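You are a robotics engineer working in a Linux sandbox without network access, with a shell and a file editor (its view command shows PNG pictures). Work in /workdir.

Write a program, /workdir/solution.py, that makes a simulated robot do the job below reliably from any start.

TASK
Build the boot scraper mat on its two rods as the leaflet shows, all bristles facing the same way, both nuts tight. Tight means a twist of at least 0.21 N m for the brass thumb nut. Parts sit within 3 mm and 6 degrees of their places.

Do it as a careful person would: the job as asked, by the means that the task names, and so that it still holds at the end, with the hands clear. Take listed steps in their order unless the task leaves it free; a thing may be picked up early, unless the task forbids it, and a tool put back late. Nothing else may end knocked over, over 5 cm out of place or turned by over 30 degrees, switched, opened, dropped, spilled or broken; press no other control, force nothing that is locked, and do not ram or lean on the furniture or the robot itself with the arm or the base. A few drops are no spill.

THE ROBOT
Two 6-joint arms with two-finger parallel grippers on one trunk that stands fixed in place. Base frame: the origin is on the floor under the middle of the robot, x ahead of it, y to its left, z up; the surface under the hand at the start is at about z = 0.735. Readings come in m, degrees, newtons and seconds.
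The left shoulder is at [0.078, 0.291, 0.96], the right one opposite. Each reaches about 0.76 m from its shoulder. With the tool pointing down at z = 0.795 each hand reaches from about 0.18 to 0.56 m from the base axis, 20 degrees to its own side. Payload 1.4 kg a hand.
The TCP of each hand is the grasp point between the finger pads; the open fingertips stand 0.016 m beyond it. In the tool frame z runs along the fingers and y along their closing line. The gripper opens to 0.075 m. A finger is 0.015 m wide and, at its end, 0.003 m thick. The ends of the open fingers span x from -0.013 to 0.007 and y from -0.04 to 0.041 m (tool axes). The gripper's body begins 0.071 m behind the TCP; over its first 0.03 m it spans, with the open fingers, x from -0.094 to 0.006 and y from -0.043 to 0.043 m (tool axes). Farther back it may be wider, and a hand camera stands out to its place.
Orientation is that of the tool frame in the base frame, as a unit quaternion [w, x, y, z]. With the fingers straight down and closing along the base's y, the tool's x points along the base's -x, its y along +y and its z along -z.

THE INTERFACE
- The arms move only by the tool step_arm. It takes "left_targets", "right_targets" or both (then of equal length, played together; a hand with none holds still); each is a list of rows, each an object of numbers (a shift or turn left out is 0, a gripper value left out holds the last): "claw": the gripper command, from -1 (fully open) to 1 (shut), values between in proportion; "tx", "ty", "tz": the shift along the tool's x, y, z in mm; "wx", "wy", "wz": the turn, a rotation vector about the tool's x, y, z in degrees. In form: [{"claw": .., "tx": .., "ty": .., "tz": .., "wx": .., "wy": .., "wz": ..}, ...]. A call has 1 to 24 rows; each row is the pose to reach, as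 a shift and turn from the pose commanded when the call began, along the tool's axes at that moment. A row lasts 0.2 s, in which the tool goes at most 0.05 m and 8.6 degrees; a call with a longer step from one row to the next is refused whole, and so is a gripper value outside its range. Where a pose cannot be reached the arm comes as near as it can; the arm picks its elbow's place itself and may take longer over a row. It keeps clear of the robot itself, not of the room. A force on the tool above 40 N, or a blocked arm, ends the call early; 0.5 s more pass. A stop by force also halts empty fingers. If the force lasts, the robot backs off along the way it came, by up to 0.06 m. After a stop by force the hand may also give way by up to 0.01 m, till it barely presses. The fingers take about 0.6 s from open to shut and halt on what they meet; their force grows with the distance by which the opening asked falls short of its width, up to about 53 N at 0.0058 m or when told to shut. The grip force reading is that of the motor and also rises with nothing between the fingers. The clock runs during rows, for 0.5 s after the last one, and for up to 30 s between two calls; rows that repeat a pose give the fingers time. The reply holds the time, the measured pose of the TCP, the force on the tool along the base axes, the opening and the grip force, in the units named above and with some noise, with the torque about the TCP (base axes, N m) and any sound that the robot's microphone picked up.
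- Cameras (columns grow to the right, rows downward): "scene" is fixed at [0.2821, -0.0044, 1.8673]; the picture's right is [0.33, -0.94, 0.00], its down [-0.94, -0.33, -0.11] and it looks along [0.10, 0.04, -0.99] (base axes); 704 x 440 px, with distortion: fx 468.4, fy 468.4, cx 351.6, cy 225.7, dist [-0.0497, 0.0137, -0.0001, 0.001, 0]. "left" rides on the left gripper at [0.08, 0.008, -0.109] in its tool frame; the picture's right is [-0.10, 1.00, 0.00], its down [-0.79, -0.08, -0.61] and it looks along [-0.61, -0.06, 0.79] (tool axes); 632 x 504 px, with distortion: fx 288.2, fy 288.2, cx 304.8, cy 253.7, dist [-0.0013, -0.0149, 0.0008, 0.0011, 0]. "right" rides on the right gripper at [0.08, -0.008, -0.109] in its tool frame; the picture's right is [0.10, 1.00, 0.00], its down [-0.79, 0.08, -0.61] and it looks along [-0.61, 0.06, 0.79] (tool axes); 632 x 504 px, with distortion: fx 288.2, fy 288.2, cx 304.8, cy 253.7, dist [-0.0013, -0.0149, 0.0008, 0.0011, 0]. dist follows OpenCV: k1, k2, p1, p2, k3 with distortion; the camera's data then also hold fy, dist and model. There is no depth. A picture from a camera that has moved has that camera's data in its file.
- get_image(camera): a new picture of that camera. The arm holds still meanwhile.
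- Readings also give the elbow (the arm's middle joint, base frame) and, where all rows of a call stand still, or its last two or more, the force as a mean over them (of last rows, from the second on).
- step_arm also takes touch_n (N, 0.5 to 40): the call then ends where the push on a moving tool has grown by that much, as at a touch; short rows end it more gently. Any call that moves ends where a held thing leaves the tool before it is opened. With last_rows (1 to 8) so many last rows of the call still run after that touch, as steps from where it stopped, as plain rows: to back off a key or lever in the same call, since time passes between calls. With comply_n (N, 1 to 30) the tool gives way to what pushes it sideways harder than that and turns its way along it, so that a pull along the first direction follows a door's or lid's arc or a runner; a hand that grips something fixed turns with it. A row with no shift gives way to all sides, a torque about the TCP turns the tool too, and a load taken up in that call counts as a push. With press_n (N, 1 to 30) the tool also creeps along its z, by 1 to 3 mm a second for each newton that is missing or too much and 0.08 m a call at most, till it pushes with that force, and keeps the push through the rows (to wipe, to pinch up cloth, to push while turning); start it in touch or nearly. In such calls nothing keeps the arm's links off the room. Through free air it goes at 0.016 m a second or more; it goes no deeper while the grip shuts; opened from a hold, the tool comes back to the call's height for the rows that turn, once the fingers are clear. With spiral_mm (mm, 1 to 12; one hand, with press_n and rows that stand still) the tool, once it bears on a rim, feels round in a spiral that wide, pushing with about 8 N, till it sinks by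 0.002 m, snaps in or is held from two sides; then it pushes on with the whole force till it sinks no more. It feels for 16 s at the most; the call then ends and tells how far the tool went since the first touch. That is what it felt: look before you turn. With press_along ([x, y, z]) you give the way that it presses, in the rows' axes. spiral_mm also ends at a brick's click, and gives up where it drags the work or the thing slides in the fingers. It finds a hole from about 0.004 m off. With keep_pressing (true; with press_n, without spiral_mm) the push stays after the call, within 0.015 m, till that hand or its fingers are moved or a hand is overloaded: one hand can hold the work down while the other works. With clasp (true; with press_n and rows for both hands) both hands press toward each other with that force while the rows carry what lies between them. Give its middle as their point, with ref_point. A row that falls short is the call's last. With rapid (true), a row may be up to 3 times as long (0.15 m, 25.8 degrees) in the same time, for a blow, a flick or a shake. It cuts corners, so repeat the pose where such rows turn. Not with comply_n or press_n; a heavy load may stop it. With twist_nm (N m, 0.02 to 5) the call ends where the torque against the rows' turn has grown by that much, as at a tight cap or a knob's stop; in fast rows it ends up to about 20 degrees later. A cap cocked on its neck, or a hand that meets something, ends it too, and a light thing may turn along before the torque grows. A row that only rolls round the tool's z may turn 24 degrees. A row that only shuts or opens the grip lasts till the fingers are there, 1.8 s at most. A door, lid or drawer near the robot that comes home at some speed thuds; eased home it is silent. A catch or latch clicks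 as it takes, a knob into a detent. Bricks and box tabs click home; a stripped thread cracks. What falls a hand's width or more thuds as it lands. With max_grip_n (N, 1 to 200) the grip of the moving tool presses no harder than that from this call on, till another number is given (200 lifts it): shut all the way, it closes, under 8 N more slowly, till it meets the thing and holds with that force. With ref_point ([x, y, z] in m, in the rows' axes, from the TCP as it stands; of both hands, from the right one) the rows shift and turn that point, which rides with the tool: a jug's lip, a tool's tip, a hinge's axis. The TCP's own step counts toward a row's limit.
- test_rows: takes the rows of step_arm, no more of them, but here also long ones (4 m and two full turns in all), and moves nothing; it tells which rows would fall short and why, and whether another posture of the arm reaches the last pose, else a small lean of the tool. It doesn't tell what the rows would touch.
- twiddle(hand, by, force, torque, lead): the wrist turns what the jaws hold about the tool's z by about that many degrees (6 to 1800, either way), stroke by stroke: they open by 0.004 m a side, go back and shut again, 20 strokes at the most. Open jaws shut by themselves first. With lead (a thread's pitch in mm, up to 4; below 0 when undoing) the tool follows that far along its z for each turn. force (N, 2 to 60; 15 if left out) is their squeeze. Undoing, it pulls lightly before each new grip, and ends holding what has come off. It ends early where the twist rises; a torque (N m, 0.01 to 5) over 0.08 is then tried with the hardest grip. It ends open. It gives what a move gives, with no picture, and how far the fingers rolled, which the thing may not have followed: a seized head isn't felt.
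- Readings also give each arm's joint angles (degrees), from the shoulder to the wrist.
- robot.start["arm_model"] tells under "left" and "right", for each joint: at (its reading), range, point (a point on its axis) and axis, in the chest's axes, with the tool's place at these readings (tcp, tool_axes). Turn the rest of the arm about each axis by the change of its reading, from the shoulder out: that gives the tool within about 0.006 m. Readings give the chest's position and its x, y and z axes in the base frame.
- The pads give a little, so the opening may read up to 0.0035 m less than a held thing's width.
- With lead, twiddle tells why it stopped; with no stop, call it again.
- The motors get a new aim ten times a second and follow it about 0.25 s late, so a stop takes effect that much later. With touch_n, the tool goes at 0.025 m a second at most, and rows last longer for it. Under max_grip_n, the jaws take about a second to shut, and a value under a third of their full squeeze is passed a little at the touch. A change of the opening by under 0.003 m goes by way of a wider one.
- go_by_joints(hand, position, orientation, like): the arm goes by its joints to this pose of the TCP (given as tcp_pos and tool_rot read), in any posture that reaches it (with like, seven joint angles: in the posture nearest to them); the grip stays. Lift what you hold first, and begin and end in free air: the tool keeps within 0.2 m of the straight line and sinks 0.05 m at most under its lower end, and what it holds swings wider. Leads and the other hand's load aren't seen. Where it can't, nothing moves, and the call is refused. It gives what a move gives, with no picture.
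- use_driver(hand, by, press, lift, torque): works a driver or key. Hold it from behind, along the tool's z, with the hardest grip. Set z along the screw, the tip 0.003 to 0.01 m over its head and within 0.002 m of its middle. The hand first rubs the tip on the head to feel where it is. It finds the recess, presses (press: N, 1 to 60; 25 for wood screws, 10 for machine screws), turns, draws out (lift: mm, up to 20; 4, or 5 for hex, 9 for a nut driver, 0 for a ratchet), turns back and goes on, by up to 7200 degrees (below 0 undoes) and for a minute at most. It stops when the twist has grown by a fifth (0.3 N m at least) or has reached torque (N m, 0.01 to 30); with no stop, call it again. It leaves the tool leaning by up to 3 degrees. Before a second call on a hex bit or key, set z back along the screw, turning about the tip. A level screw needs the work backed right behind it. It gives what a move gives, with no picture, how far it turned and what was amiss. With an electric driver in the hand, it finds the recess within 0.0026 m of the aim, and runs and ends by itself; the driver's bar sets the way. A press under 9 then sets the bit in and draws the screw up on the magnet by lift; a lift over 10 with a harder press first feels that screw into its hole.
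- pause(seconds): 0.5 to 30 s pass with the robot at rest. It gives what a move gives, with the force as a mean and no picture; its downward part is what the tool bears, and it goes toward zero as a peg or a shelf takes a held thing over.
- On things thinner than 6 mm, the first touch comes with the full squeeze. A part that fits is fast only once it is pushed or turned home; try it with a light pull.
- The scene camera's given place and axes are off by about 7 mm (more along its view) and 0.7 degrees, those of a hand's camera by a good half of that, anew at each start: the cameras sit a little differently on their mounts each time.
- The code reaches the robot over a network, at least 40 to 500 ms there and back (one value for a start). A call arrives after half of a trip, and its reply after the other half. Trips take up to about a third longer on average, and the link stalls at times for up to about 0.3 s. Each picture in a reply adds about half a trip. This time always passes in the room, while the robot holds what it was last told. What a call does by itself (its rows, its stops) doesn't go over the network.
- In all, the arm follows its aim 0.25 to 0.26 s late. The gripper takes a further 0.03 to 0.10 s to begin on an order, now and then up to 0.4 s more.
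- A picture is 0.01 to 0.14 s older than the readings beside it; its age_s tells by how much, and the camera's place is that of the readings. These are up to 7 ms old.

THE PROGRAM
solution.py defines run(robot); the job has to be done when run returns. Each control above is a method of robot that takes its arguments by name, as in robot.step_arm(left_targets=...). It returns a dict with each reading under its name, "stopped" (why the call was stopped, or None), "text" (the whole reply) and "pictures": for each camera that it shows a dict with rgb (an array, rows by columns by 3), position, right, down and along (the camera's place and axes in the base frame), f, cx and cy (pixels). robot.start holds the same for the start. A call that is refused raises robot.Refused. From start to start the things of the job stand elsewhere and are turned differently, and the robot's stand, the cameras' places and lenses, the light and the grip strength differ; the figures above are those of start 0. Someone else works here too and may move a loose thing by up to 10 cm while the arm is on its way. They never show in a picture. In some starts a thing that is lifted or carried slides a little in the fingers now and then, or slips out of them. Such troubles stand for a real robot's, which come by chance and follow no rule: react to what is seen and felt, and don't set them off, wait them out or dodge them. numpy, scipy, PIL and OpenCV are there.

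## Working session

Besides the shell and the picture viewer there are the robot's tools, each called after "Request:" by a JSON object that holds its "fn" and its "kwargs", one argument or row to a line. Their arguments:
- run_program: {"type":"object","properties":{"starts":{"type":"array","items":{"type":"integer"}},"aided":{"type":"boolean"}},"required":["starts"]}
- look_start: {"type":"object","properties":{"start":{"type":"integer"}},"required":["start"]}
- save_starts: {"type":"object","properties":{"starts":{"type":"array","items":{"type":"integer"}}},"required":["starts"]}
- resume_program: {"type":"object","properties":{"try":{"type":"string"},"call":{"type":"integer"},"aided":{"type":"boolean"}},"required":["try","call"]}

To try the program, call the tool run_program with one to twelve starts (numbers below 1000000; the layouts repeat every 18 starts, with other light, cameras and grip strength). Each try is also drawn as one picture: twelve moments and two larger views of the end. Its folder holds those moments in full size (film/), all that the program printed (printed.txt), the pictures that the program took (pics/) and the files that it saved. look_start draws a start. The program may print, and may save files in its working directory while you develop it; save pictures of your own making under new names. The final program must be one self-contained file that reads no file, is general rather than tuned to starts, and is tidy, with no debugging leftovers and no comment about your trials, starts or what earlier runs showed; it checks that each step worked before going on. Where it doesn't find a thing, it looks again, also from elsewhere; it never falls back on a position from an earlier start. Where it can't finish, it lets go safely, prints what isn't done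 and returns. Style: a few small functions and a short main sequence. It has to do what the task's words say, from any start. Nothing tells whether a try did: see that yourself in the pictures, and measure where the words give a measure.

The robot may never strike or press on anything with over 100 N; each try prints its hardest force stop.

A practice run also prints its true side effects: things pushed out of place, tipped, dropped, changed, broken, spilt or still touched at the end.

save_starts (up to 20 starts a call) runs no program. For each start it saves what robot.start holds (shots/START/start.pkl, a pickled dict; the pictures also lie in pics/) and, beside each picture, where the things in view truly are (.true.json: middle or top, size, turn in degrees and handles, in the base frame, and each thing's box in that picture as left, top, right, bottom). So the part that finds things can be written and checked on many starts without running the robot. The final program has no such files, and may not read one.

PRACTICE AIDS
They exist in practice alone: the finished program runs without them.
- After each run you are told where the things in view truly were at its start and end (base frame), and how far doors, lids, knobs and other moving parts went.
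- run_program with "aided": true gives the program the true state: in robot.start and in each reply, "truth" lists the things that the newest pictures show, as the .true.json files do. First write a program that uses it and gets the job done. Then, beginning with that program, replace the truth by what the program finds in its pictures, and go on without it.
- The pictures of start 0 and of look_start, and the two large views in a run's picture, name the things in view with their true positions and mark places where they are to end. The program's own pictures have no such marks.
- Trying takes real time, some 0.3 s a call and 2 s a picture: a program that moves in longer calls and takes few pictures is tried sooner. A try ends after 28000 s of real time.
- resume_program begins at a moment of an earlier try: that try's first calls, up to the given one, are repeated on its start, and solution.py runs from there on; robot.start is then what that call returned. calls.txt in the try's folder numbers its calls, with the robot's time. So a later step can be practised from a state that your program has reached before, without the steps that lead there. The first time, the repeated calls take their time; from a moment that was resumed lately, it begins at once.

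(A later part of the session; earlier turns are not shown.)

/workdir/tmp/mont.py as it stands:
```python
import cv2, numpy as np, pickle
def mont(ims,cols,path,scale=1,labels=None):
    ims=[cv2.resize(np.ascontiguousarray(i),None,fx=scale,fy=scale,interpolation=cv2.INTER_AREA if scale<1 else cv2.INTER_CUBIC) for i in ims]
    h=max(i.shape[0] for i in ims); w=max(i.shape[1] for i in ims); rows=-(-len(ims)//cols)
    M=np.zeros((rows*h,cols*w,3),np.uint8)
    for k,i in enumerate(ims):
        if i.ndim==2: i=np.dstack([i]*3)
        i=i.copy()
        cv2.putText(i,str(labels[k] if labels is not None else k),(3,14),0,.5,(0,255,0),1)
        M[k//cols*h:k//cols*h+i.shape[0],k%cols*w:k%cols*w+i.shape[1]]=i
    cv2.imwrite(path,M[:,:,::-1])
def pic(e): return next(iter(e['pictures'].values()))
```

```bash
cd /workdir && cat src/b_view.py src/c_model.py
```

```text
# ---------------------------------------------------------------- pictures

EDGE_NOISE = 0.8
EXACT = np.zeros((6, 6))


def ramp(value, low, high):
    """0 at low, 1 at high."""
    return np.clip((value - low) / (high - low), 0, 1)


def colour_maps(rgb, white):
    """How much each pixel looks like each material, judged against the board's colour.

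    Black has no upper end, so that a black thing stands out in shadow too."""
    tone = np.log((rgb + 3) / (white + 3)).astype(np.float32)
    light, red, yellow = tone[..., 1], tone[..., 0] - tone[..., 1], tone[..., 1] - tone[..., 2]
    wood, golden = ramp(red, 0.12, 0.2) * ramp(red, 0.75, 0.6), yellow - red
    maps = {'board': ramp(red, 0.17, 0.09) * ramp(light, -0.75, -0.3) * ramp(yellow, -0.12, -0.03) * ramp(yellow, 0.25, 0.13),
            'dark': wood * ramp(golden, 0.05, -0.04) * ramp(light, -0.25, -0.5),
            'light': wood * ramp(golden, -0.04, 0.03) * ramp(golden, 0.25, 0.15) * ramp(light, -1.4, -1.0),
            'coir': wood * ramp(golden, 0.12, 0.22) * ramp(golden, 0.7, 0.5),
            'brass': ramp(golden, 0.4, 0.6),
            'steel': ramp(yellow, 0, -0.12),
            'black': np.maximum(-light - 1.5 * np.maximum(red - 0.1, 0), -0.2)}
    return {colour: image.astype(np.float16) for colour, image in maps.items()}


def given_pose(picture):
    pose = shift(*picture['position'])
    pose[:3, :3] = Rotation.from_matrix(np.c_[picture['right'], picture['down'], picture['along']]).as_matrix()
    return pose


class View:
    """A picture, the pose of its camera, how far things may seem off in it, and what hides them: balls and blocks."""

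    def __init__(self, picture, pose, white=None, balls=np.zeros((0, 4)), blocks=()):
        self.picture, self.pose, self.balls, self.blocks = picture, pose, balls, list(blocks)
        self.spread = EXACT
        self.rgb = cv2.GaussianBlur(picture['rgb'].astype(np.float32), (0, 0), 0.6)
        self.white = self.board_colour() if white is None else white
        self.maps = colour_maps(cv2.GaussianBlur(self.rgb, (0, 0), 0.7), self.white)

    def board_colour(self):
        """The board is the brighter part of what shows where it should lie."""
        points = RNG.uniform((-0.18, -0.3, 0), (0.1, 0.3, 0), (3000, 3))
        colours = self.sample(self.rgb, self.project(points[None, self.sees(points) | (np.arange(3000) == 0)]))[0]
        return np.median(colours[colours[:, 1] >= np.percentile(colours[:, 1], 50)], axis=0)

    def but(self, **changes):
        view = copy(self)
        vars(view).update(changes)
        return view

    def behind(self, blocks):
        return self.but(blocks=self.blocks + blocks)

    def corrected(self, fit, floor):
        """The view as it is known after a fit of fixed things; that is no better than floor."""
        return self.but(pose=inv(fit.pose) @ self.pose, spread=widened(fit.spread, doubt(floor, floor, 100 * floor, 100 * floor)))

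    @property
    def eye(self):
        return self.pose[:3, 3]

    def project(self, points):
        local = (points - self.eye) @ self.pose[:3, :3]
        depth = np.maximum(local[..., 2], 1e-3)
        x, y = local[..., 0] / depth, local[..., 1] / depth
        lens = self.picture
        k1, k2, p1, p2, k3 = lens['dist']
        r2 = np.minimum(x * x + y * y, 2.8)
        bulge = 1 + r2 * (k1 + r2 * (k2 + r2 * k3))
        return np.stack([lens['f'] * (x * bulge + 2 * p1 * x * y + p2 * (r2 + 2 * x * x)) + lens['cx'],
                         lens['fy'] * (y * bulge + 2 * p2 * x * y + p1 * (r2 + 2 * y * y)) + lens['cy']], -1)

    def sample(self, image, pixels, smooth=cv2.INTER_LINEAR):
        if not pixels.size:
            return np.zeros(pixels.shape[:-1] + image.shape[2:], np.float32)
        return cv2.remap(image, pixels.astype(np.float32), None, smooth, borderMode=cv2.BORDER_REPLICATE)

    def framed(self, points, border=4):
        pixels = self.project(points)
        inside = (pixels > border) & (pixels < np.array(self.rgb.shape[1::-1]) - border)
        return inside.all(-1) & ((points - self.eye) @ self.pose[:3, 2] > 0.02)

    def sees(self, points, blocks=()):
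        return self.framed(points) & ~hidden(self.eye, points, self.balls, self.blocks + list(blocks))

    def edges(self, shape, pose):
        """The part of a shape's outline that shows, and the size of a pixel at each of its points."""
        edge = outline(shape, (inv(pose) @ self.pose)[:3, 3])
        points = place(pose, edge.points)
        shown = self.sees(points, blocks_of(shape, pose))
        return Outline(*(field[shown] for field in edge)), norm(points[shown] - self.eye, axis=1) / self.picture['f']

    def contrast(self, edge, pixel, poses, width):
        """For each pose, how well each outline point parts the shape's colour from its surroundings.

        Where that colour has no map, any change counts."""
        reach = edge.outward * (pixel * width)[:, None]
        inner, outer = (self.project(place(poses, edge.points + side * reach)) for side in (-1, 1))
        score = np.zeros(inner.shape[:-1], np.float32)
        for colour in set(edge.colour):
            own = edge.colour == colour
            image = cv2.GaussianBlur(np.float32(self.maps.get(colour, self.rgb)), (0, 0), width / 2)
            inside, outside = self.sample(image, inner[:, own]), self.sample(image, outer[:, own])
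            score[:, own] = ((inside - outside).clip(-1, 1) if colour in self.maps else
                             np.tanh(norm(inside - outside, axis=-1) / (12 + 0.04 * (inside + outside).sum(-1))))
        return score * edge.weight

    def foresee(self, shape, pose, spread):
        """What would be left of a doubt about a shape's pose after fitting it to this view."""
        edge, pixel = self.edges(shape, pose)
        slopes = np.c_[edge.outward, np.radians(np.cross(edge.points, edge.outward))] * (edge.weight / pixel / EDGE_NOISE)[:, None]
        return np.linalg.cholesky(inv(slopes.T @ slopes + inv(spread @ spread.T)))

    def trace(self, points, outward, span):
        """The sharpest change of colour near each outline point: its pixel, its normal, whether it is clear."""
        pixels = self.project(points)
        normal = unit(self.project(points + 1e-4 * outward) - pixels)
        offsets = np.arange(-span - 1, span + 1.1, 0.5)
        line = pixels[:, None] + normal[:, None] * offsets[:, None]
        along = (normal[:, ::-1] * [1, -1])[:, None]
        profile = sum(self.sample(self.rgb, line + k * along, cv2.INTER_CUBIC) for k in (-1, 0, 1)) / 3
        slope = norm(profile[:, 2:] - profile[:, :-2], axis=2)
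        peaks = slope[:, 1:-1] * (slope[:, 1:-1] >= np.maximum(slope[:, :-2], slope[:, 2:]))
        best = (peaks * np.exp(-(offsets[2:-2] / span) ** 2)).argmax(1)
        before, top, after = (slope[np.arange(len(best)), best + k] for k in range(3))
        offset = offsets[best + 2] + np.clip(0.25 * (before - after) / np.minimum(before - 2 * top + after, -1e-6), -0.5, 0.5)
        return pixels + normal * offset[:, None], normal, peaks[np.arange(len(best)), best] > 5


def hidden(eye, points, balls, blocks):
    """Whether a ball or a block lies between the eye and each point."""
    rays, lengths = unit(points - eye), norm(points - eye, axis=1)
    centres = balls[:, :3] - eye
    ahead = rays @ centres.T
    depth = (balls[:, 3] * 1.1 + 0.001) ** 2 - (centres ** 2).sum(1) + ahead ** 2
    ball = (depth > 0) & (ahead > 0) & (ahead - np.sqrt(abs(depth)) < lengths[:, None])
    covered = (ball & (norm(centres, axis=1) > balls[:, 3] + 0.02)).any(1)
    for pose, half, radius in blocks:
        start, local = (eye - pose[:3, 3]) @ pose[:3, :3], rays @ pose[:3, :3] + 1e-9
        near, far = np.sort([(side * (half + [radius, radius, 0] - 0.0004) - start) / local for side in (1, -1)], 0)
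        near, far = near.max(1), far.min(1)
        if radius:
            level = (local[:, :2] ** 2).sum(1)
            nearest = -local[:, :2] @ start[:2] / level
            chord = np.sqrt(np.maximum(nearest ** 2 - (start[:2] @ start[:2] - (radius - 0.0004) ** 2) / level, 0))
            near, far = np.maximum(near, nearest - chord), np.minimum(far, nearest + chord)
        covered |= (near < np.minimum(far, lengths - 0.001)) & (far > 0)
    return covered


def doubt(across, up, tilt, yaw):
    """How far a pose may be off: a matrix that turns unit noise into steps."""
    return np.diag([across, across, up, tilt, tilt, yaw]) + 1e-6 * np.eye(6)


def widened(*spreads):
    """The sum of several doubts about the same pose."""
    return np.linalg.cholesky(sum(spread @ spread.T for spread in spreads))


def narrowed(spread, other):
    """What is left of two doubts about the same pose."""
    return inv(np.linalg.cholesky(inv(spread @ spread.T) + inv(other @ other.T))).T


def carried(pose, spread):
    """A doubt about the fixture's frame, as it tells on a pose in that frame."""
    return to_step(inv(pose) @ to_pose(1e-3 * spread.T) @ pose).T / 1e-3


def search(views, shape, pose, spread, widths, lead=0.0, tries=200):
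    """Finds a shape's pose within about spread by trying ever nearer ones; lead scatters where it begins."""
    best, scatter = lead * RNG.normal(size=spread.shape[1]), np.eye(spread.shape[1])
    for width in widths:
        seen = [(view, *view.edges(shape, pose @ to_pose(spread @ best))) for view in views]
        for _ in range(3):
            steps = np.vstack([best, RNG.multivariate_normal(best, scatter, tries)])
            poses = pose @ to_pose(steps @ spread.T)
            scores = sum(view.contrast(edge, pixel, poses, width).sum(1) for view, edge, pixel in seen) - 0.5 * (steps ** 2).sum(1)
            good = steps[np.argsort(-scores)[:tries // 12]]
            best, scatter = good[0], (good - good[0]).T @ (good - good[0]) / len(good) + 0.15 * scatter
    return pose @ to_pose(spread @ best)


class Fit(namedtuple('Fit', 'pose spread shown met weakest contrast slopes misses')):
    """A shape laid on pictures: for each one, how much outline shows, and how much of it met an edge; the share that
    met one among the edges that fix it along its least sure axis; and the step in colour across the outline.
    The misses that are left, with their slopes, hold for a fit to a single picture."""

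    @property
    def support(self):
        return self.met.sum() / (self.shown.sum() + 1)

    @property
    def merit(self):
        return self.support * np.sqrt(self.weakest * max(self.contrast, 0))


def best_fit(fits):
    return max(fits, key=lambda fit: fit.merit)


NUDGE = np.array([1e-5] * 3 + [1e-3] * 3)
NUDGES = to_pose(np.vstack([np.zeros(6), np.diag(NUDGE)]))


def misses_of(view, pose, edge, pixels, normal, clear, span):
    """By how many pixels an outline misses the traced edges, and those misses and their slopes, weighted."""
    miss = ((view.project(place(pose @ NUDGES, edge.points)) - pixels) * normal).sum(-1)
    trust = edge.weight * clear / np.sqrt(1 + (miss[0] / (0.25 * span)) ** 2) / EDGE_NOISE
    return np.where(clear, miss[0], np.inf), miss[0] * trust, ((miss[1:] - miss[0]) * trust).T / NUDGE


def refine(views, shape, prior, spread, pose=None, spans=(2.5, 2, 1.5)):
    """Lays a shape's outline on the edges in the pictures, keeping it within about spread of the prior pose."""
    pose = prior if pose is None else pose
    stiffness = inv(np.linalg.cholesky(spread @ spread.T))
    drifts, count = np.zeros((len(views), 6)), len(views)
    levers = [carried(pose, view.spread) for view in views]

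    def seeming():
        return [pose @ to_pose(lever @ drift) for lever, drift in zip(levers, drifts)]

    for span in spans:
        edges = [view.edges(shape, seen) for view, seen in zip(views, seeming())]
        traces = [view.trace(place(seen, edge.points), edge.outward @ seen[:3, :3].T, span)
                  for view, seen, (edge, _) in zip(views, seeming(), edges)]
        for _ in range(4):
            plain, misses, slopes = zip(*(misses_of(view, seen, edge, *trace, span)
                                          for view, seen, (edge, _), trace in zip(views, seeming(), edges, traces)))
            system = np.block([[np.vstack(slopes), block_diag(*map(np.dot, slopes, levers))],
                               [block_diag(stiffness, np.eye(6 * count))]])
            step = np.linalg.lstsq(system, -np.hstack([*misses, stiffness @ to_step(inv(prior) @ pose), *drifts]), rcond=None)[0]
            pose, drifts = pose @ to_pose(step[:6]), drifts + step[6:].reshape(-1, 6)
    shown = np.array([edge.weight @ edge.outward ** 2 for edge, _ in edges])
    met = np.array([edge.weight * (abs(miss) < 0.8) @ edge.outward ** 2 for (edge, _), miss in zip(edges, plain)])
    weakest = ((met.sum(0) + 1) / (shown.sum(0) + 2)).min()
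    contrast = sum(view.contrast(edge, pixel, seen[None], 2)[0] @ (edge.colour != '')
                   for view, (edge, pixel), seen in zip(views, edges, seeming()))
    contrast /= sum(edge.weight[edge.colour != ''].sum() for edge, _ in edges) + 1
    basis, brief = np.linalg.qr(np.vstack([slopes[0], np.zeros((6, 6))]))
    return Fit(pose, np.linalg.cholesky(inv(system.T @ system)[:6, :6]), shown.sum(1), met.sum(1), weakest, contrast,
               brief, basis[:-6].T @ (misses[0] + slopes[0] @ step[:6]))


def blind(views, to_colours):
    return [view.but(maps={}) for view in views] if to_colours else views


def locate(views, shape, prior, spread, widths, attempts, near=None):
    """The best fit of several searches, every other one blind to colours; it ends early once two agree on a good one."""
    fits = [refine(views, shape, prior, spread, spans=(4, 3, 2, 1.5))]
    for attempt in range(attempts):
        found = search(blind(views, attempt % 2), shape, prior, spread if near is None else near, widths, lead=0.8 * (attempt > 1))
        fits = sorted(fits + [refine(views, shape, prior, spread, found)], key=lambda fit: -fit.merit)
        if fits[1].support > 0.72 and fits[1].merit > 0.94 * fits[0].merit:
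            break
    return fits[0]


CELL = 0.0025
GROUND = np.stack(np.meshgrid(np.arange(-0.22, 0.24, CELL), np.arange(-0.7, 0.7, CELL), 0.01, indexing='ij'), -1)[:, :, 0]


def top_view(views):
    """The views' colour maps laid on the board's plane and blended, the nearer and steeper ones counting more."""
    plan, total = {}, 1e-3
    for view in views:
        coarse = GROUND[2::4, 2::4]
        rays = view.eye - coarse
        worth = view.sees(coarse.reshape(-1, 3)).reshape(coarse.shape[:2]) * rays[..., 2] ** 2 / norm(rays, axis=2) ** 4
        worth = cv2.resize(cv2.erode(worth, np.ones((2, 2))), GROUND.shape[1::-1]).astype(np.float32)
        pixels, total = view.project(GROUND), total + worth
        plan = {colour: plan.get(colour, 0) + worth * view.sample(np.float32(image), pixels)
                for colour, image in view.maps.items()}
    return {colour: image / total for colour, image in plan.items()}


def likely_places(plan, shape, yaws, count):
    """The poses at which the top view looks most like the shape."""
    size = int(max(norm(pose[:2, 3]) + norm(half[:2]) + radius for pose, half, radius in blocks_of(shape)) / CELL) + 9
    window = np.stack(np.meshgrid(*[np.arange(-size, size + 1) * CELL] * 2, 0, indexing='ij'), -1)[:, :, 0]
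    scores = []
    for yaw in yaws:
        gaps = {}
        for body in (body for body in shape if body.half):
            (pose, half, radius), = blocks_of([body], turn(2, yaw))
            gap = norm(np.maximum(abs(place(inv(pose), window)) - half, 0)[..., :2], axis=2) - radius
            gaps[body.colour] = np.minimum(gaps.get(body.colour, 1), gap)
        nearest = np.min(list(gaps.values()), axis=0)
        rim = (nearest > 0.006) & (nearest < 0.018)
        scores.append(sum(cv2.filter2D(plan[colour], -1, (gap <= 0) / (gap <= 0).sum() - rim / rim.sum())
                          for colour, gap in gaps.items()) / len(gaps))
    best, which = np.max(scores, axis=0), np.argmax(scores, axis=0)
    peaks = np.argwhere((best == cv2.dilate(best, np.ones((9, 9)))) & (best > 0.1))
    peaks = sorted(map(tuple, peaks), key=lambda peak: -best[peak])[:count]
    return [shift(*GROUND[peak][:2]) @ turn(2, yaws[which[peak]]) for peak in peaks]


# ---------------------------------------------------------------- where an arm truly is

Sighting = namedtuple('Sighting', 'read camera slopes misses')

OFFSETS, FLEX, MOUNT, STAND = (slice(k, k + 6) for k in range(0, 24, 6))
USUAL_FLEX = np.array([0, 0.08, -0.05, 0.33, 0.5, 0])
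JOINT_PLAY = np.array([0.08, 0.1, 0.1, 0.12, 0.12, 0.15])


def read_pose(reply, name):
    pose = shift(*reply[name + '_tcp_pos'])
    pose[:3, :3] = Rotation.from_quat(np.roll(reply[name + '_tool_rot'], -1)).as_matrix()
    return pose


class Model:
    """Tells an arm's true poses from its readings, and learns that from sightings of the fixture.

    Its terms are the joints' offsets, their flex under gravity, the camera's mount and the fixture's stand."""

    def __init__(self, name, start):
        self.side = 1 if name == 'left' else -1
        self.foot = shift(0.06, 0.3 * self.side, 0.96)
        self.lens = self.given_lens = inv(read_pose(start, name)) @ given_pose(start['pictures'][name])
        self.home = solve_joints(inv(self.foot) @ read_pose(start, name))
        self.fixture = shift(0.45, 0, BOARD_LEVEL)
        self.terms, self.sightings = np.zeros(24), []
        self.prior = np.diag([1, 1, 1, 2, 2.5, 3.5] + [0.01, 0.06, 0.12, 0.25, 0.5, 0.5] + [0.0] * 12)
        self.prior[MOUNT, MOUNT], self.prior[STAND, STAND] = doubt(0.003, 0.006, 0.35, 0.35), doubt(0.03, 0.002, 0.05, 1)
        self.spread = self.prior
        self.place_robot()

    def place_robot(self):
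        """Works out the arm's foot and the robot's base in the fixture's frame; at home, the tool is where it is read."""
        self.stand = inv(self.fixture @ to_pose(self.terms[STAND])) @ self.foot
        slip = self.tool(self.home + self.error(self.home)) - self.tool(self.home)
        self.base = shift(*slip[:3, 3]) @ self.stand @ inv(self.foot)

    @property
    def mount(self):
        """The camera in the tool's frame."""
        return self.lens @ to_pose(self.terms[MOUNT])

    def error(self, joints, terms=None):
        """How far the true joint angles lie from the read ones."""
        terms = self.terms if terms is None else terms
        return terms[..., OFFSETS] + (terms[..., FLEX] + USUAL_FLEX) * gravity_torques(joints)

    def reading(self, joints):
        return joints - self.error(joints - self.error(joints))

    def tool(self, joints):
        return self.stand @ link_frames(joints)[-1]

    def solve(self, tool):
        return solve_joints(inv(self.stand) @ tool)

    def room(self, joints):
        """How many degrees the joints are from the nearest end of their range."""
        read = (joints - self.terms[OFFSETS]) * [-self.side, 1, 1, 1, self.side, -self.side] + READ_ZERO
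        return np.nan_to_num(np.minimum(read - READ_RANGE[0], READ_RANGE[1] - read).min(-1), nan=-99)

    def camera(self, read, terms):
        stand = inv(self.fixture @ to_pose(terms[..., STAND])) @ self.foot
        return stand @ link_frames(read + self.error(read, terms))[-1] @ self.lens @ to_pose(terms[..., MOUNT])

    def expect(self, read):
        """The camera's pose, and how far the fixture may seem off from there: in all, and by the joints' play."""
        poses = self.camera(read, self.terms + np.vstack([np.zeros(24), 1e-3 * np.eye(24)]))
        slopes = to_step(poses[0] @ inv(poses[1:])).T / 1e-3
        play = np.hstack([slopes[:, OFFSETS] * JOINT_PLAY, slopes[:, MOUNT] @ doubt(2e-4, 2e-4, 0.03, 0.03)])
        return poses[0], widened(slopes @ self.spread, play), play

    def learn(self, read, camera, fit):
        """Adds a sighting, given the fit of the fixture as seen from camera."""
        blur = fit.slopes @ self.expect(read)[2]
        weight = inv(np.linalg.cholesky(np.eye(6) + blur @ blur.T))
        self.sightings.append(Sighting(read, inv(fit.pose) @ camera, weight @ fit.slopes, weight @ fit.misses))
        del self.sightings[7:-24]
        self.adjust()

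    def learn_mount(self, pictures):
        """Finds how the camera sits from where the open fingers show in its pictures."""
        views = [View(picture, self.lens, np.full(3, 140.0)) for picture in pictures]
        spread = to_step(self.lens @ to_pose(1e-3 * self.prior[MOUNT, MOUNT].T) @ inv(self.lens)).T / 1e-3
        fit = locate(views, finger_edges(FULL_OPENING), np.eye(4), spread, (8, 5, 3, 2), 4)
        DEBUG('mount', round(fit.support, 2), (to_step(inv(self.lens) @ inv(fit.pose) @ self.lens) * 1e3)[:3].round(1), (self.terms[MOUNT] * 1e3)[:3].round(1))
        if fit.support > 0.65:
            self.lens, self.terms[MOUNT] = inv(fit.pose) @ self.lens, 0
            about_tips = inv(self.lens) @ to_pose(1e-3 * doubt(0.0006, 0.0006, 0.35, 0.35)) @ self.lens
            self.prior[MOUNT, MOUNT] = to_step(about_tips).T / 1e-3
            self.adjust()

    def adjust(self):
        """Solves the terms anew from all sightings."""
        seen = Sighting(*map(np.array, zip(*self.sightings)))
        for _ in range(4):
            terms = self.terms + np.vstack([np.zeros(24), 1e-4 * np.eye(24)])
            drift = seen.camera @ inv(self.camera(seen.read, terms[:, None]))
            misses = seen.misses + (seen.slopes @ to_step(drift)[..., None])[..., 0]
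            misses = (misses / np.sqrt(1 + (misses[0] ** 2).sum(1, keepdims=True) / 25)).reshape(25, -1)
            system = np.vstack([(misses[1:] - misses[0]).T / 1e-4, inv(self.prior)])
            self.terms = self.terms - np.linalg.lstsq(system, np.r_[misses[0], inv(self.prior) @ self.terms], rcond=None)[0]
        self.spread = inv(np.linalg.qr(system, 'r'))
        self.place_robot()
```

```bash
cd /workdir && ls runs/ && ls runs/017_start37 | head -100 && grep -v "   send\|settle\|fix " runs/017_start37/debug.txt | grep -n -i "washer\|put down\|FAILED\|pick\|closed" | head -60
```

```text
002_start0
003_start0
003_start3
004_start0
004_start3
005_start0
006_start0
006_start17
006_start5
006_start7
007_start0
007_start17
008_start0
008_start17
008_start4
009_start21
009_start4
010_start0
010_start17
010_start4
011_start0
012_start18
012_start22
012_start27
012_start35
013_start27
014_start37
014_start38
014_start39
014_start41
014_start42
014_start43
014_start44
014_start46
014_start48
014_start49
014_start51
014_start52
015_start37
015_start48
016_start37
016_start48
017_start37
calls.txt
debug.txt
film
film.png
pics
printed.txt
sends.pkl
solution.py
v001_140_fix.jpg
v002_144_lying.jpg
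v003_160_lying.jpg
v004_177_lying.jpg
v005_216_lying.jpg
v006_229_lying.jpg
v007_242_lying.jpg
v008_254_fix.jpg
v009_267_fix.jpg
v010_271_lying.jpg
v011_305_fix.jpg
v012_310_lying.jpg
v013_324_lying.jpg
v014_338_lying.jpg
v015_347_held.jpg
w140_stock.pkl
w144_lying.pkl
w160_lying.pkl
w177_lying.pkl
w211_stock.pkl
w216_lying.pkl
w229_lying.pkl
w242_lying.pkl
w267_stock.pkl
w271_lying.pkl
w305_stock.pkl
w310_lying.pkl
w324_lying.pkl
w338_lying.pkl
w347_held.pkl
30:[140 336s c43] washer 0.18 0.59 0.39 0.36 [48. 48. 48. 48.] [-156.8  141.6   11.9    0.     0.    -0. ]
31:[140 336s c43] washer 0.21 0.72 0.4 0.38 [48. 38. 48. 48.] [-85.7 144.6  12.   -0.   -0.    0. ]
32:[140 336s c44] washer 0.02 0.31 0.12 0.13 [48. 48. 12.  0.] [187.3 494.3 -12.    0.    0.   -0. ]
33:[140 336s c45] washer 0.07 0.47 0.23 0.21 [34. 17. 14. 36.] [-182.8  418.4  -12.1    0.     0.    -0. ]
34:[140 336s c45] washer 0.53 0.7 0.76 0.71 [48. 48. 48. 48.] [-115.    28.2    0.2   -0.1   -0.    -0. ]
35:[140 336s c46] washer 0.03 0.28 0.16 0.16 [48. 48. 48. 48.] [138.3 -17.  -12.1   0.    0.   -0. ]
36:[140 336s c47] washer 0.18 0.53 0.39 0.38 [45. 48.  0.  0.] [ 123.9 -408.9  -11.9   -0.    -0.     0. ]
37:[140 336s c48] washer 0.05 0.27 0.21 0.2 [48. 30. 48. 48.] [136.5  19.  -12.1  -0.    0.    0. ]
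38:[140 336s c48] washer 0.04 0.29 0.19 0.17 [48. 48. 48. 48.] [136.7  79.3 -12.1  -0.    0.    0. ]
39:[140 336s c49] washer 0.03 0.36 0.15 0.12 [48. 48.  8.  0.] [-186.8 -611.   -11.8   -0.    -0.    -0. ]
40:[140 336s c50] washer 0.02 0.26 0.13 0.07 [48. 37.  3.  0.] [ -31.9 -428.3  -12.2    0.    -0.    -0. ]
41:[140 336s c51] washer 0.08 0.37 0.26 0.22 [48. 48. 48. 48.] [-203.9 -407.8  -12.2   -0.    -0.    -0. ]
42:[140 336s c51] washer 0.03 0.24 0.18 0.14 [39. 36.  0.  0.] [  -0.9 -433.2  -11.9    0.    -0.     0. ]
43:[140 336s c52] washer 0.08 0.36 0.27 0.26 [39. 27.  0.  0.] [-133.5 -408.5  -11.9   -0.     0.    -0. ]
44:[140 336s c53] washer 0.02 0.32 0.12 0.11 [48. 48. 48.  0.] [-210.2 -575.6  -11.9   -0.    -0.    -0. ]
45:[140 336s c54] washer 0.06 0.31 0.24 0.2 [48. 48. 48.  9.] [ 136.4 -360.3  -12.     0.     0.     0. ]
46:[140 336s c54] stock [('bristle bar', 3), ('slat', 3), ('spacer', 8), ('nut', 2), ('washer', 1)]
47:[140 336s c54] pick left spacer 8.1 [-124.    76.7   12.   -13.2   89.3   13.3] tool z [ 0.66  0.2  -0.72] 0.041999999999999996
51:[148 380s c54] closed spacer 0.023 51.0
52:[153 395s c55] put down [-154.2   83.5    0.    -0.    -0.  -109. ] [-0.2 -0.7  0.3  0.   0.  -0.3]
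53:[155 400s c55] pick right spacer 8.0 [ -60.2 -340.4   11.3  -81.    61.3   80.6] tool z [ 0.19 -0.67 -0.72] 0.041999999999999996
57:[162 412s c55] closed spacer 0.0229 50.6
58:[169 434s c56] put down [-126.5 -105.6    0.     0.     0.    61.2] [ 0.7  1.2  0.2  0.  -0.1 -0.1]
59:[171 438s c56] pick left washer 5.7 [-115.    28.2    0.2   -0.1   -0.    -0. ] tool z [ 0. -0. -1.] 0.041999999999999996
60:[177 456s c57] lying washer 0.65 0.88 0.8 [48.] [-1.  -3.   2.1 -0.   0.  -0. ]
63:[179 460s c57] closed washer 0.0225 50.7
64:[183 470s c57] put down [-155.  142.   12.    0.    0.  -70.] [-1.6 -1.6  4.6 -0.1  0.2 -0.2]
81:[211 537s c76] washer 0.25 0.7 0.45 0.43 [48. 48. 48. 48.] [-154.9  143.4   11.6   -0.     0.    -0. ]
82:[211 537s c77] washer 0.26 0.69 0.47 0.43 [48. 40. 48. 48.] [-90.8 140.9  12.    0.    0.   -0. ]
83:[211 537s c78] washer 0.13 0.48 0.32 0.32 [37. 18. 37. 38.] [-187.5  420.8  -11.9   -0.1   -0.    -0. ]
84:[211 537s c79] washer 0.01 0.25 0.08 0.05 [48.  0.  0.  0.] [ -95.4 -611.3  -11.9   -0.    -0.    -0. ]
85:[211 537s c79] washer 0.0 0.06 0.0 0.04 [48.  0.  0.  0.] [-150.  -557.5  -12.     0.     0.     0. ]
86:[211 537s c80] washer 0.03 0.32 0.15 0.12 [48. 48. 14. 40.] [-210.8 -470.9  -12.    -0.1   -0.     0. ]
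87:[211 537s c80] washer 0.01 0.24 0.1 0.06 [48.  0.  0.  0.] [  -0.4 -611.9  -11.9   -0.    -0.    -0. ]
88:[211 537s c81] washer 0.05 0.51 0.19 0.14 [48. 48. 48. 48.] [176.8 491.4 -12.1   0.    0.   -0. ]
89:[211 537s c82] washer 0.07 0.4 0.25 0.2 [48. 48. 48. 48.] [-203.1 -405.5  -11.7    0.     0.     0. ]
90:[211 537s c83] washer 0.1 0.54 0.28 0.26 [27. 33. 23. 14.] [-211.3 -127.6   -0.    -0.     0.     0. ]
91:[211 537s c84] washer 0.05 0.32 0.19 0.18 [48. 48. 48. 48.] [133.3  -9.6 -12.   -0.    0.   -0. ]
92:[211 537s c84] washer 0.01 0.25 0.08 0.05 [48.  0.  0.  0.] [ -43.  -611.7  -11.9   -0.    -0.    -0. ]
93:[211 537s c85] washer 0.07 0.49 0.23 0.19 [48. 48.  0.  0.] [  88.5 -612.3  -11.9    0.     0.    -0. ]
94:[211 537s c86] washer 0.6 0.84 0.79 0.69 [48. 48. 48. 48.] [-174.8  155.7   -0.1   -0.    -0.    -0. ]
95:[211 537s c86] washer 0.01 0.14 0.06 0.12 [15.  0.  0.  0.] [-131.1 -401.2  -12.1   -0.    -0.     0. ]
96:[211 537s c87] washer 0.36 0.76 0.55 0.55 [22. 20.  5. 17.] [ 89.4 478.1 -11.9   0.   -0.    0. ]
97:[211 537s c87] stock [('bristle bar', 3), ('slat', 3), ('spacer', 8), ('nut', 2), ('washer', 1)]
98:[211 537s c90] pick right nut 7.9 [61.3  3.9  0.4  0.1 -0.1  0. ] tool z [ 0.65  0.24 -0.72] 0.0475
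102:[218 580s c90] closed nut 0.0288 51.1
103:[223 591s c90] put down [-113.7   10.6    0.     0.     0.   -26.7] [-0.9 -2.6  2.6 -0.4 -0.1  0.4]
104:[225 596s c91] pick right spacer 7.8 [-53.6 -44.    0.2   0.1  -0.2  -0. ] tool z [ 0.69  0.12 -0.72] 0.041999999999999996
108:[231 606s c91] closed spacer 0.0226 50.9
109:[235 616s c91] put down [-98.1 -40.1   0.    0.    0.   41.1] [-0.9  0.8 -1.   0.1 -0.1  0.1]
110:[237 620s c92] pick left spacer 7.8 [62.4 72.9  0.3  0.2 -0.1 -0. ] tool z [ 0.33  0.27 -0.9 ] 0.041999999999999996
133:[267 691s c118] washer 0.21 0.64 0.42 0.38 [48. 48. 48. 48.] [-154.6  143.    12.3    0.     0.    -0. ]
134:[267 691s c119] washer 0.23 0.7 0.44 0.38 [48. 48. 48. 48.] [-88.  142.1  12.1  -0.    0.    0. ]
135:[267 691s c119] washer 0.06 0.57 0.19 0.17 [48. 48.  7.  0.] [-189.   405.6  -12.1   -0.    -0.     0. ]
136:[267 691s c120] washer 0.6 0.76 0.8 0.74 [48. 48. 48. 48.] [-174.7  155.3   -0.1    0.1   -0.    -0. ]
137:[267 691s c120] washer 0.08 0.38 0.25 0.26 [24. 15.  0.  0.] [-214.3 -125.6   -0.1   -0.     0.     0. ]
138:[267 691s c121] washer 0.06 0.59 0.19 0.16 [48. 48. 45.  2.] [-214.1  -52.3   -0.     0.    -0.     0. ]
139:[267 691s c122] washer 0.06 0.49 0.23 0.17 [48. 18. 48.  0.] [ -2.8 412.6 -11.9   0.   -0.    0. ]
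140:[267 691s c123] washer 0.01 0.29 0.1 0.06 [48. 48.  0. 21.] [-203.1 -581.2  -11.8   -0.     0.    -0. ]
141:[267 691s c124] washer 0.02 0.28 0.11 0.09 [48. 48. 48. 48.] [189.1 493.3 -11.9  -0.    0.    0. ]
```

```bash
cd /workdir && ls runs/017_start37/pics | head -80; cat tmp/sh.py; sed -n 1,200p shots/0/pics/000_scene.true.json | head -c 5000
```

```text
147_left.json
147_left.png
149_left.json
149_left.png
152_left.json
152_left.png
154_left.json
154_left.png
156_left.json
156_left.png
158_left.json
158_left.png
162_right.json
162_right.png
164_right.json
164_right.png
166_right.json
166_right.png
169_right.json
169_right.png
171_right.json
171_right.png
173_right.json
173_right.png
178_left.json
178_left.png
195_right.json
195_right.png
214_left.json
214_left.png
225_left.json
225_left.png
227_left.json
227_left.png
230_left.json
230_left.png
232_left.json
232_left.png
234_left.json
234_left.png
236_left.json
236_left.png
241_right.json
241_right.png
243_right.json
243_right.png
245_right.json
245_right.png
247_right.json
247_right.png
249_right.json
249_right.png
251_right.json
251_right.png
257_right.json
257_right.png
271_right.json
271_right.png
285_left.json
285_left.png
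287_left.json
287_left.png
289_left.json
289_left.png
291_left.json
291_left.png
293_left.json
293_left.png
295_left.json
295_left.png
297_left.json
297_left.png
301_right.json
301_right.png
303_right.json
303_right.png
305_right.json
305_right.png
307_right.json
307_right.png
import sys,cv2,glob; sys.path.insert(0,'/workdir/tmp')
from mont import *
cols,scale=int(sys.argv[1]),float(sys.argv[2]); F=sys.argv[3:]
mont([cv2.imread(f)[:,:,::-1] for f in F],cols,'/workdir/tmp/a.png',scale,[f.split('/')[-1] for f in F])
{"time_s": 0.0, "things": [{"name": "coir bristle bar", "centre": [0.441, 0.174, 0.758], "size": [0.27, 0.046, 0.022], "yaw": 0.0, "tilt": 0, "foot_top_z": [0.747, 0.769], "box": [285, 133, 330, 243]}, {"name": "black spacer", "centre": [0.369, -0.096, 0.755], "size": [0.024, 0.023, 0.016], "yaw": -55.0, "tilt": 0, "foot_top_z": [0.747, 0.763], "box": [394, 250, 399, 260]}, {"name": "black spacer", "centre": [0.405, -0.018, 0.755], "size": [0.024, 0.023, 0.016], "yaw": 128.0, "tilt": 0, "foot_top_z": [0.747, 0.763], "box": [367, 225, 377, 235]}, {"name": "dark wooden slat", "centre": [0.442, -0.245, 0.756], "size": [0.27, 0.036, 0.018], "yaw": 0.0, "tilt": 0, "foot_top_z": [0.747, 0.765], "box": [463, 192, 492, 260]}, {"name": "black spacer", "centre": [0.319, -0.116, 0.755], "size": [0.024, 0.023, 0.016], "yaw": 42.0, "tilt": 0, "foot_top_z": [0.747, 0.763], "box": [394, 274, 404, 283]}, {"name": "black spacer", "centre": [0.278, -0.261, 0.755], "size": [0.024, 0.023, 0.016], "yaw": -95.0, "tilt": 0, "foot_top_z": [0.747, 0.763]}, {"name": "coir bristle bar", "centre": [0.441, 0.251, 0.758], "size": [0.27, 0.046, 0.022], "yaw": 0.0, "tilt": 0, "foot_top_z": [0.747, 0.769], "box": [259, 123, 301, 187]}, {"name": "black spacer", "centre": [0.313, -0.051, 0.755],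 "size": [0.024, 0.023, 0.016], "yaw": -15.0, "tilt": 0, "foot_top_z": [0.747, 0.763], "box": [368, 266, 378, 276]}, {"name": "black spacer", "centre": [0.275, 0.071, 0.755], "size": [0.024, 0.023, 0.016], "yaw": -69.0, "tilt": 0, "foot_top_z": [0.747, 0.763], "box": [313, 264, 324, 274]}, {"name": "dark wooden slat", "centre": [0.442, -0.315, 0.756], "size": [0.27, 0.036, 0.018], "yaw": 0.0, "tilt": 0, "foot_top_z": [0.747, 0.765], "box": [474, 201, 520, 314]}, {"name": "black spacer", "centre": [0.536, 0.048, 0.755], "size": [0.024, 0.023, 0.016], "yaw": 137.0, "tilt": 0, "foot_top_z": [0.747, 0.763], "box": [359, 165, 369, 176]}, {"name": "black spacer", "centre": [0.281, 0.003, 0.755], "size": [0.024, 0.023, 0.016], "yaw": 103.0, "tilt": 0, "foot_top_z": [0.747, 0.763], "box": [341, 271, 352, 281]}, {"name": "coir bristle bar", "centre": [0.441, 0.328, 0.758], "size": [0.27, 0.046, 0.022], "yaw": 0.0, "tilt": 0, "foot_top_z": [0.747, 0.769], "box": [221, 113, 272, 220]}, {"name": "dark wooden slat", "centre": [0.447, -0.429, 0.756], "size": [0.27, 0.036, 0.018], "yaw": 178.0, "tilt": 0, "foot_top_z": [0.747, 0.765], "box": [514, 216, 567, 328]}, {"name": "wide washer", "centre": [0.321, 0.107, 0.76], "size": [0.024, 0.023, 0.002], "yaw": 90.0, "tilt": 0, "foot_top_z": [0.759, 0.761], "box": [306, 240, 316, 250]}, {"name": "wide washer", "centre": [0.386, 0.107, 0.76], "size": [0.024, 0.023, 0.002], "yaw": 90.0, "tilt": 0, "foot_top_z": [0.759, 0.761], "box": [315, 215, 325, 225]}]}
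```

```bash
cd /workdir && awk '/^\[17[0-9] |^\[18[0-6] /' runs/017_start37/debug.txt | cut -c1-260
```

```text
[170 435s c56]    send r 1 {'max_grip_n': 200} err [1.4 3.4 7. ] F [0.0, -0.5, 0.9] M [-0.06, 0.0, -0.02] w 0.0418 
[171 438s c56]    send r 12  err [ 1.7 -3.2 -5.4] F [-0.1, 0.2, -0.3] M [0.02, -0.02, -0.01] w 0.0418 
[171 438s c56] pick left washer 5.7 [-115.    28.2    0.2   -0.1   -0.    -0. ] tool z [ 0. -0. -1.] 0.041999999999999996
[172 440s c56]    send l 1  err [1.7 0.2 1.2] F [0.5, 0.3, 0.1] M [-0.01, 0.03, -0.02] w 0.0418 
[173 446s c56]    send r 24  err [ 1.2 -0.2  1.7] F [1.2, -0.4, 1.3] M [-0.01, 0.01, -0.01] w 0.0418 
[174 448s c56]    send r 4  err [ 3.  -1.6  2.2] F [1.4, -0.8, 1.2] M [0.0, 0.0, -0.04] w 0.0418 
[175 453s c56]    send l 24  err [ 1.3 -0.9  4.9] F [-0.9, 0.4, 0.3] M [-0.04, 0.0, 0.01] w 0.0418 
[176 456s c56]    send l 6  err [ 1.4 -2.3  5.2] F [-0.2, -1.0, 0.5] M [0.01, 0.01, -0.01] w 0.0418 
[176 456s c56]    settle [0.4 0.6 0.8] [-0.14 -0.09 -0.04  0.08  0.14 -0.21]
[177 456s c57] lying washer 0.65 0.88 0.8 [48.] [-1.  -3.   2.1 -0.   0.  -0. ]
[177 456s c57]    show v004_177_lying.jpg
[178 458s c57]    send l 4  err [ 3.9 -1.   7.8] F [0.6, 0.1, 1.1] M [0.0, -0.02, 0.0] w 0.0418 
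[178 458s c57]    settle [0.2 0.7 3.2] [-0.03 -0.31 -0.3   0.63 -0.17  0.06]
[178 458s c57] at grasp [-0.6 -0.4  0.8  0.2 -0.   0.1] dz -0.8
[179 460s c57]    send l 1 {'max_grip_n': 200} err [ 3.  -0.9  6.5] F [0.1, -0.1, 0.9] M [0.0, -0.03, 0.0] w 0.0225 
[179 460s c57] closed washer 0.0225 50.7
[180 462s c57]    send l 9  err [-2.4  3.  -7.8] F [1.3, -0.1, -1.5] M [0.03, -0.02, -0.01] w 0.0225 
[181 466s c57]    send l 13  err [-0.2 -2.  -1.9] F [1.5, -1.3, -0.8] M [0.02, 0.0, 0.01] w 0.0225 
[182 468s c57]    send l 7  err [ 1.1 -1.4  2.8] F [0.6, 0.6, 0.2] M [0.03, -0.05, 0.03] w 0.0225 
[182 468s c57]    settle [1.8 0.3 0.8] [-0.32 -0.05  0.32 -0.19  0.08 -0.09]
[183 470s c57]    send l 6  err [ 0.6 -1.2 11.1] F [-2.7, 0.8, 11.7] M [-0.01, 0.03, -0.03] w 0.0225 
[183 470s c57] put down [-155.  142.   12.    0.    0.  -70.] [-1.6 -1.6  4.6 -0.1  0.2 -0.2]
[184 472s c57]    send l 1 {'max_grip_n': 200} err [ 0.5 -1.3  2.5] F [-0.3, 1.7, 0.0] M [0.05, 0.0, -0.03] w 0.0414 
[185 474s c57]    send l 9  err [-2.6  1.1 -4.8] F [0.6, 0.2, -1.3] M [0.0, -0.01, -0.01] w 0.0414 
[186 477s c57]    send l 10  err [-0.6  2.6 -2. ] F [-1.2, 1.1, -1.1] M [0.02, -0.04, -0.05] w 0.0414 
```

```bash
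cd /workdir && python3 tmp/sh.py 3 1 runs/017_start37/pics/214_left.png runs/017_start37/pics/225_left.png runs/017_start37/pics/227_left.png runs/017_start37/pics/230_left.png runs/017_start37/pics/232_left.png runs/017_start37/pics/234_left.png
```

```text
(no output)
```

View /workdir/tmp/a.png

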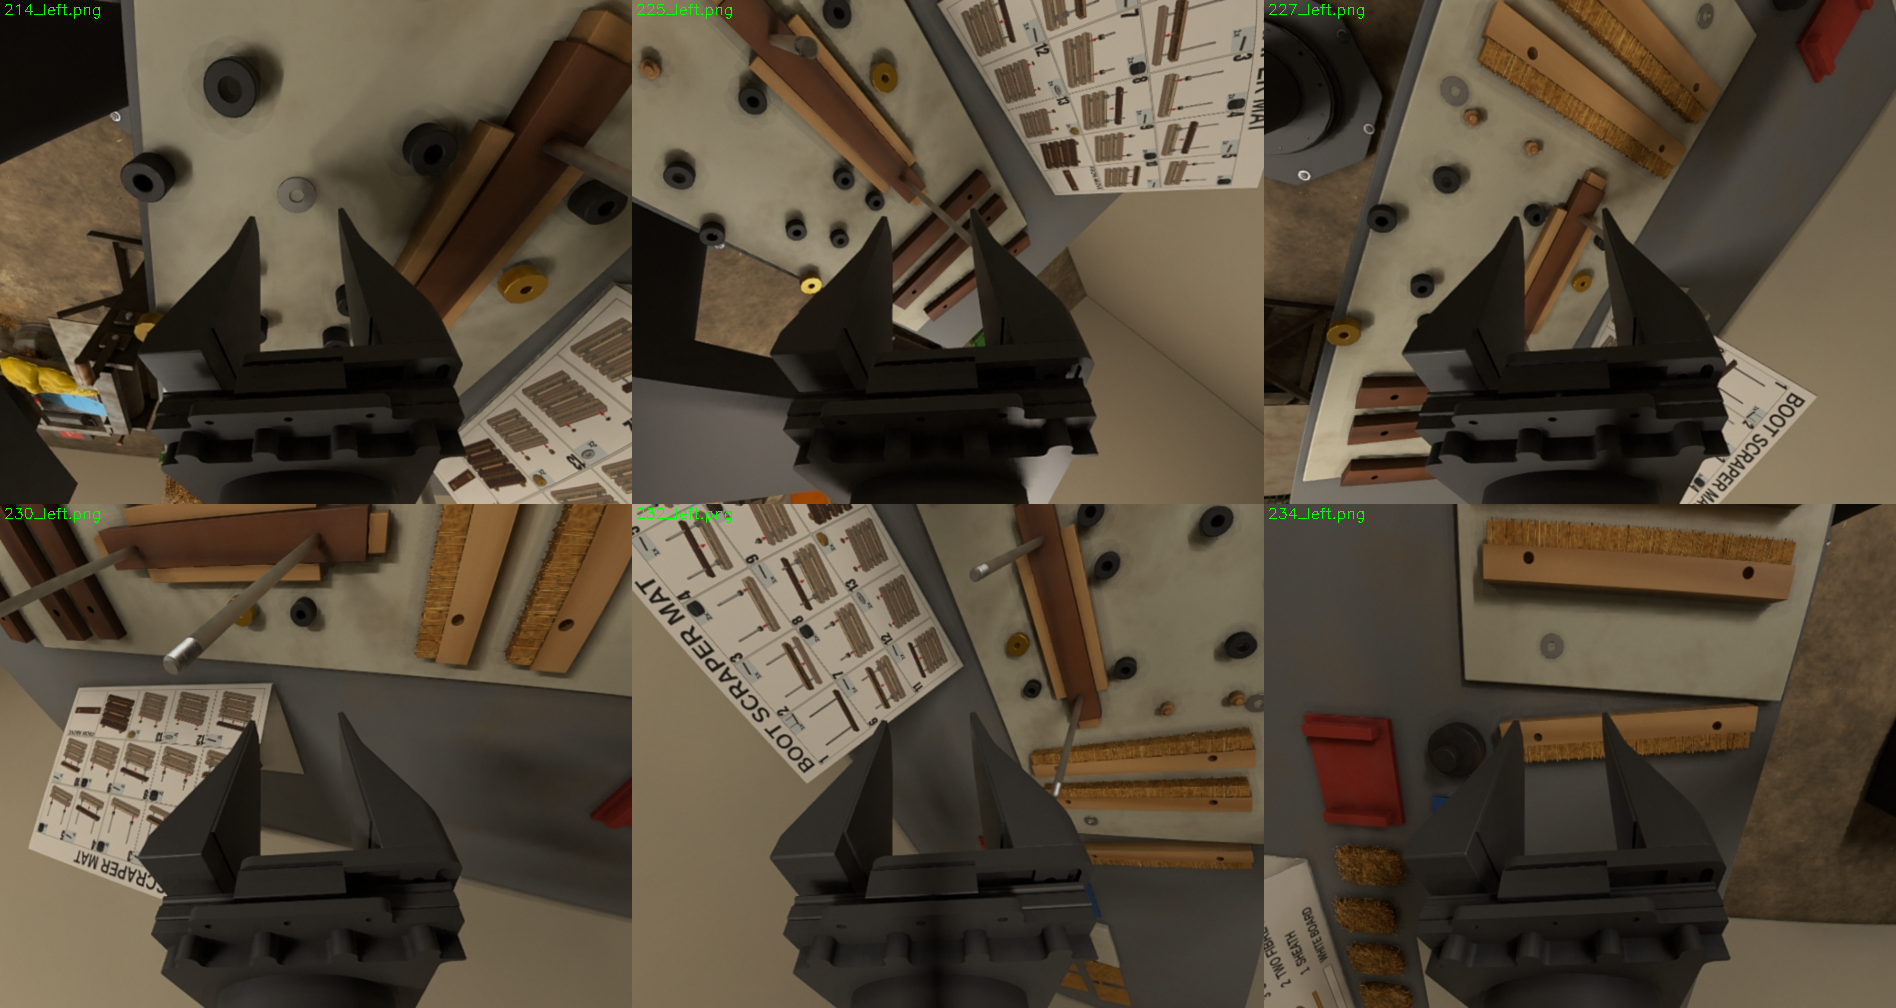

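```bash
cd /workdir && python3 -c "
import cv2,numpy as np
a=cv2.imread('runs/017_start37/pics/227_left.png')[65:175,165:295]
b=cv2.imread('runs/017_start37/pics/232_left.png')[150:260,502:632]
c=cv2.imread('runs/017_start37/pics/225_left.png')[20:130,0:130]
cv2.imwrite('tmp/a.png',np.hstack([cv2.resize(x,None,fx=5,fy=5,interpolation=cv2.INTER_CUBIC) for x in (a,b,c)]))"
```

```text
(no output)
```

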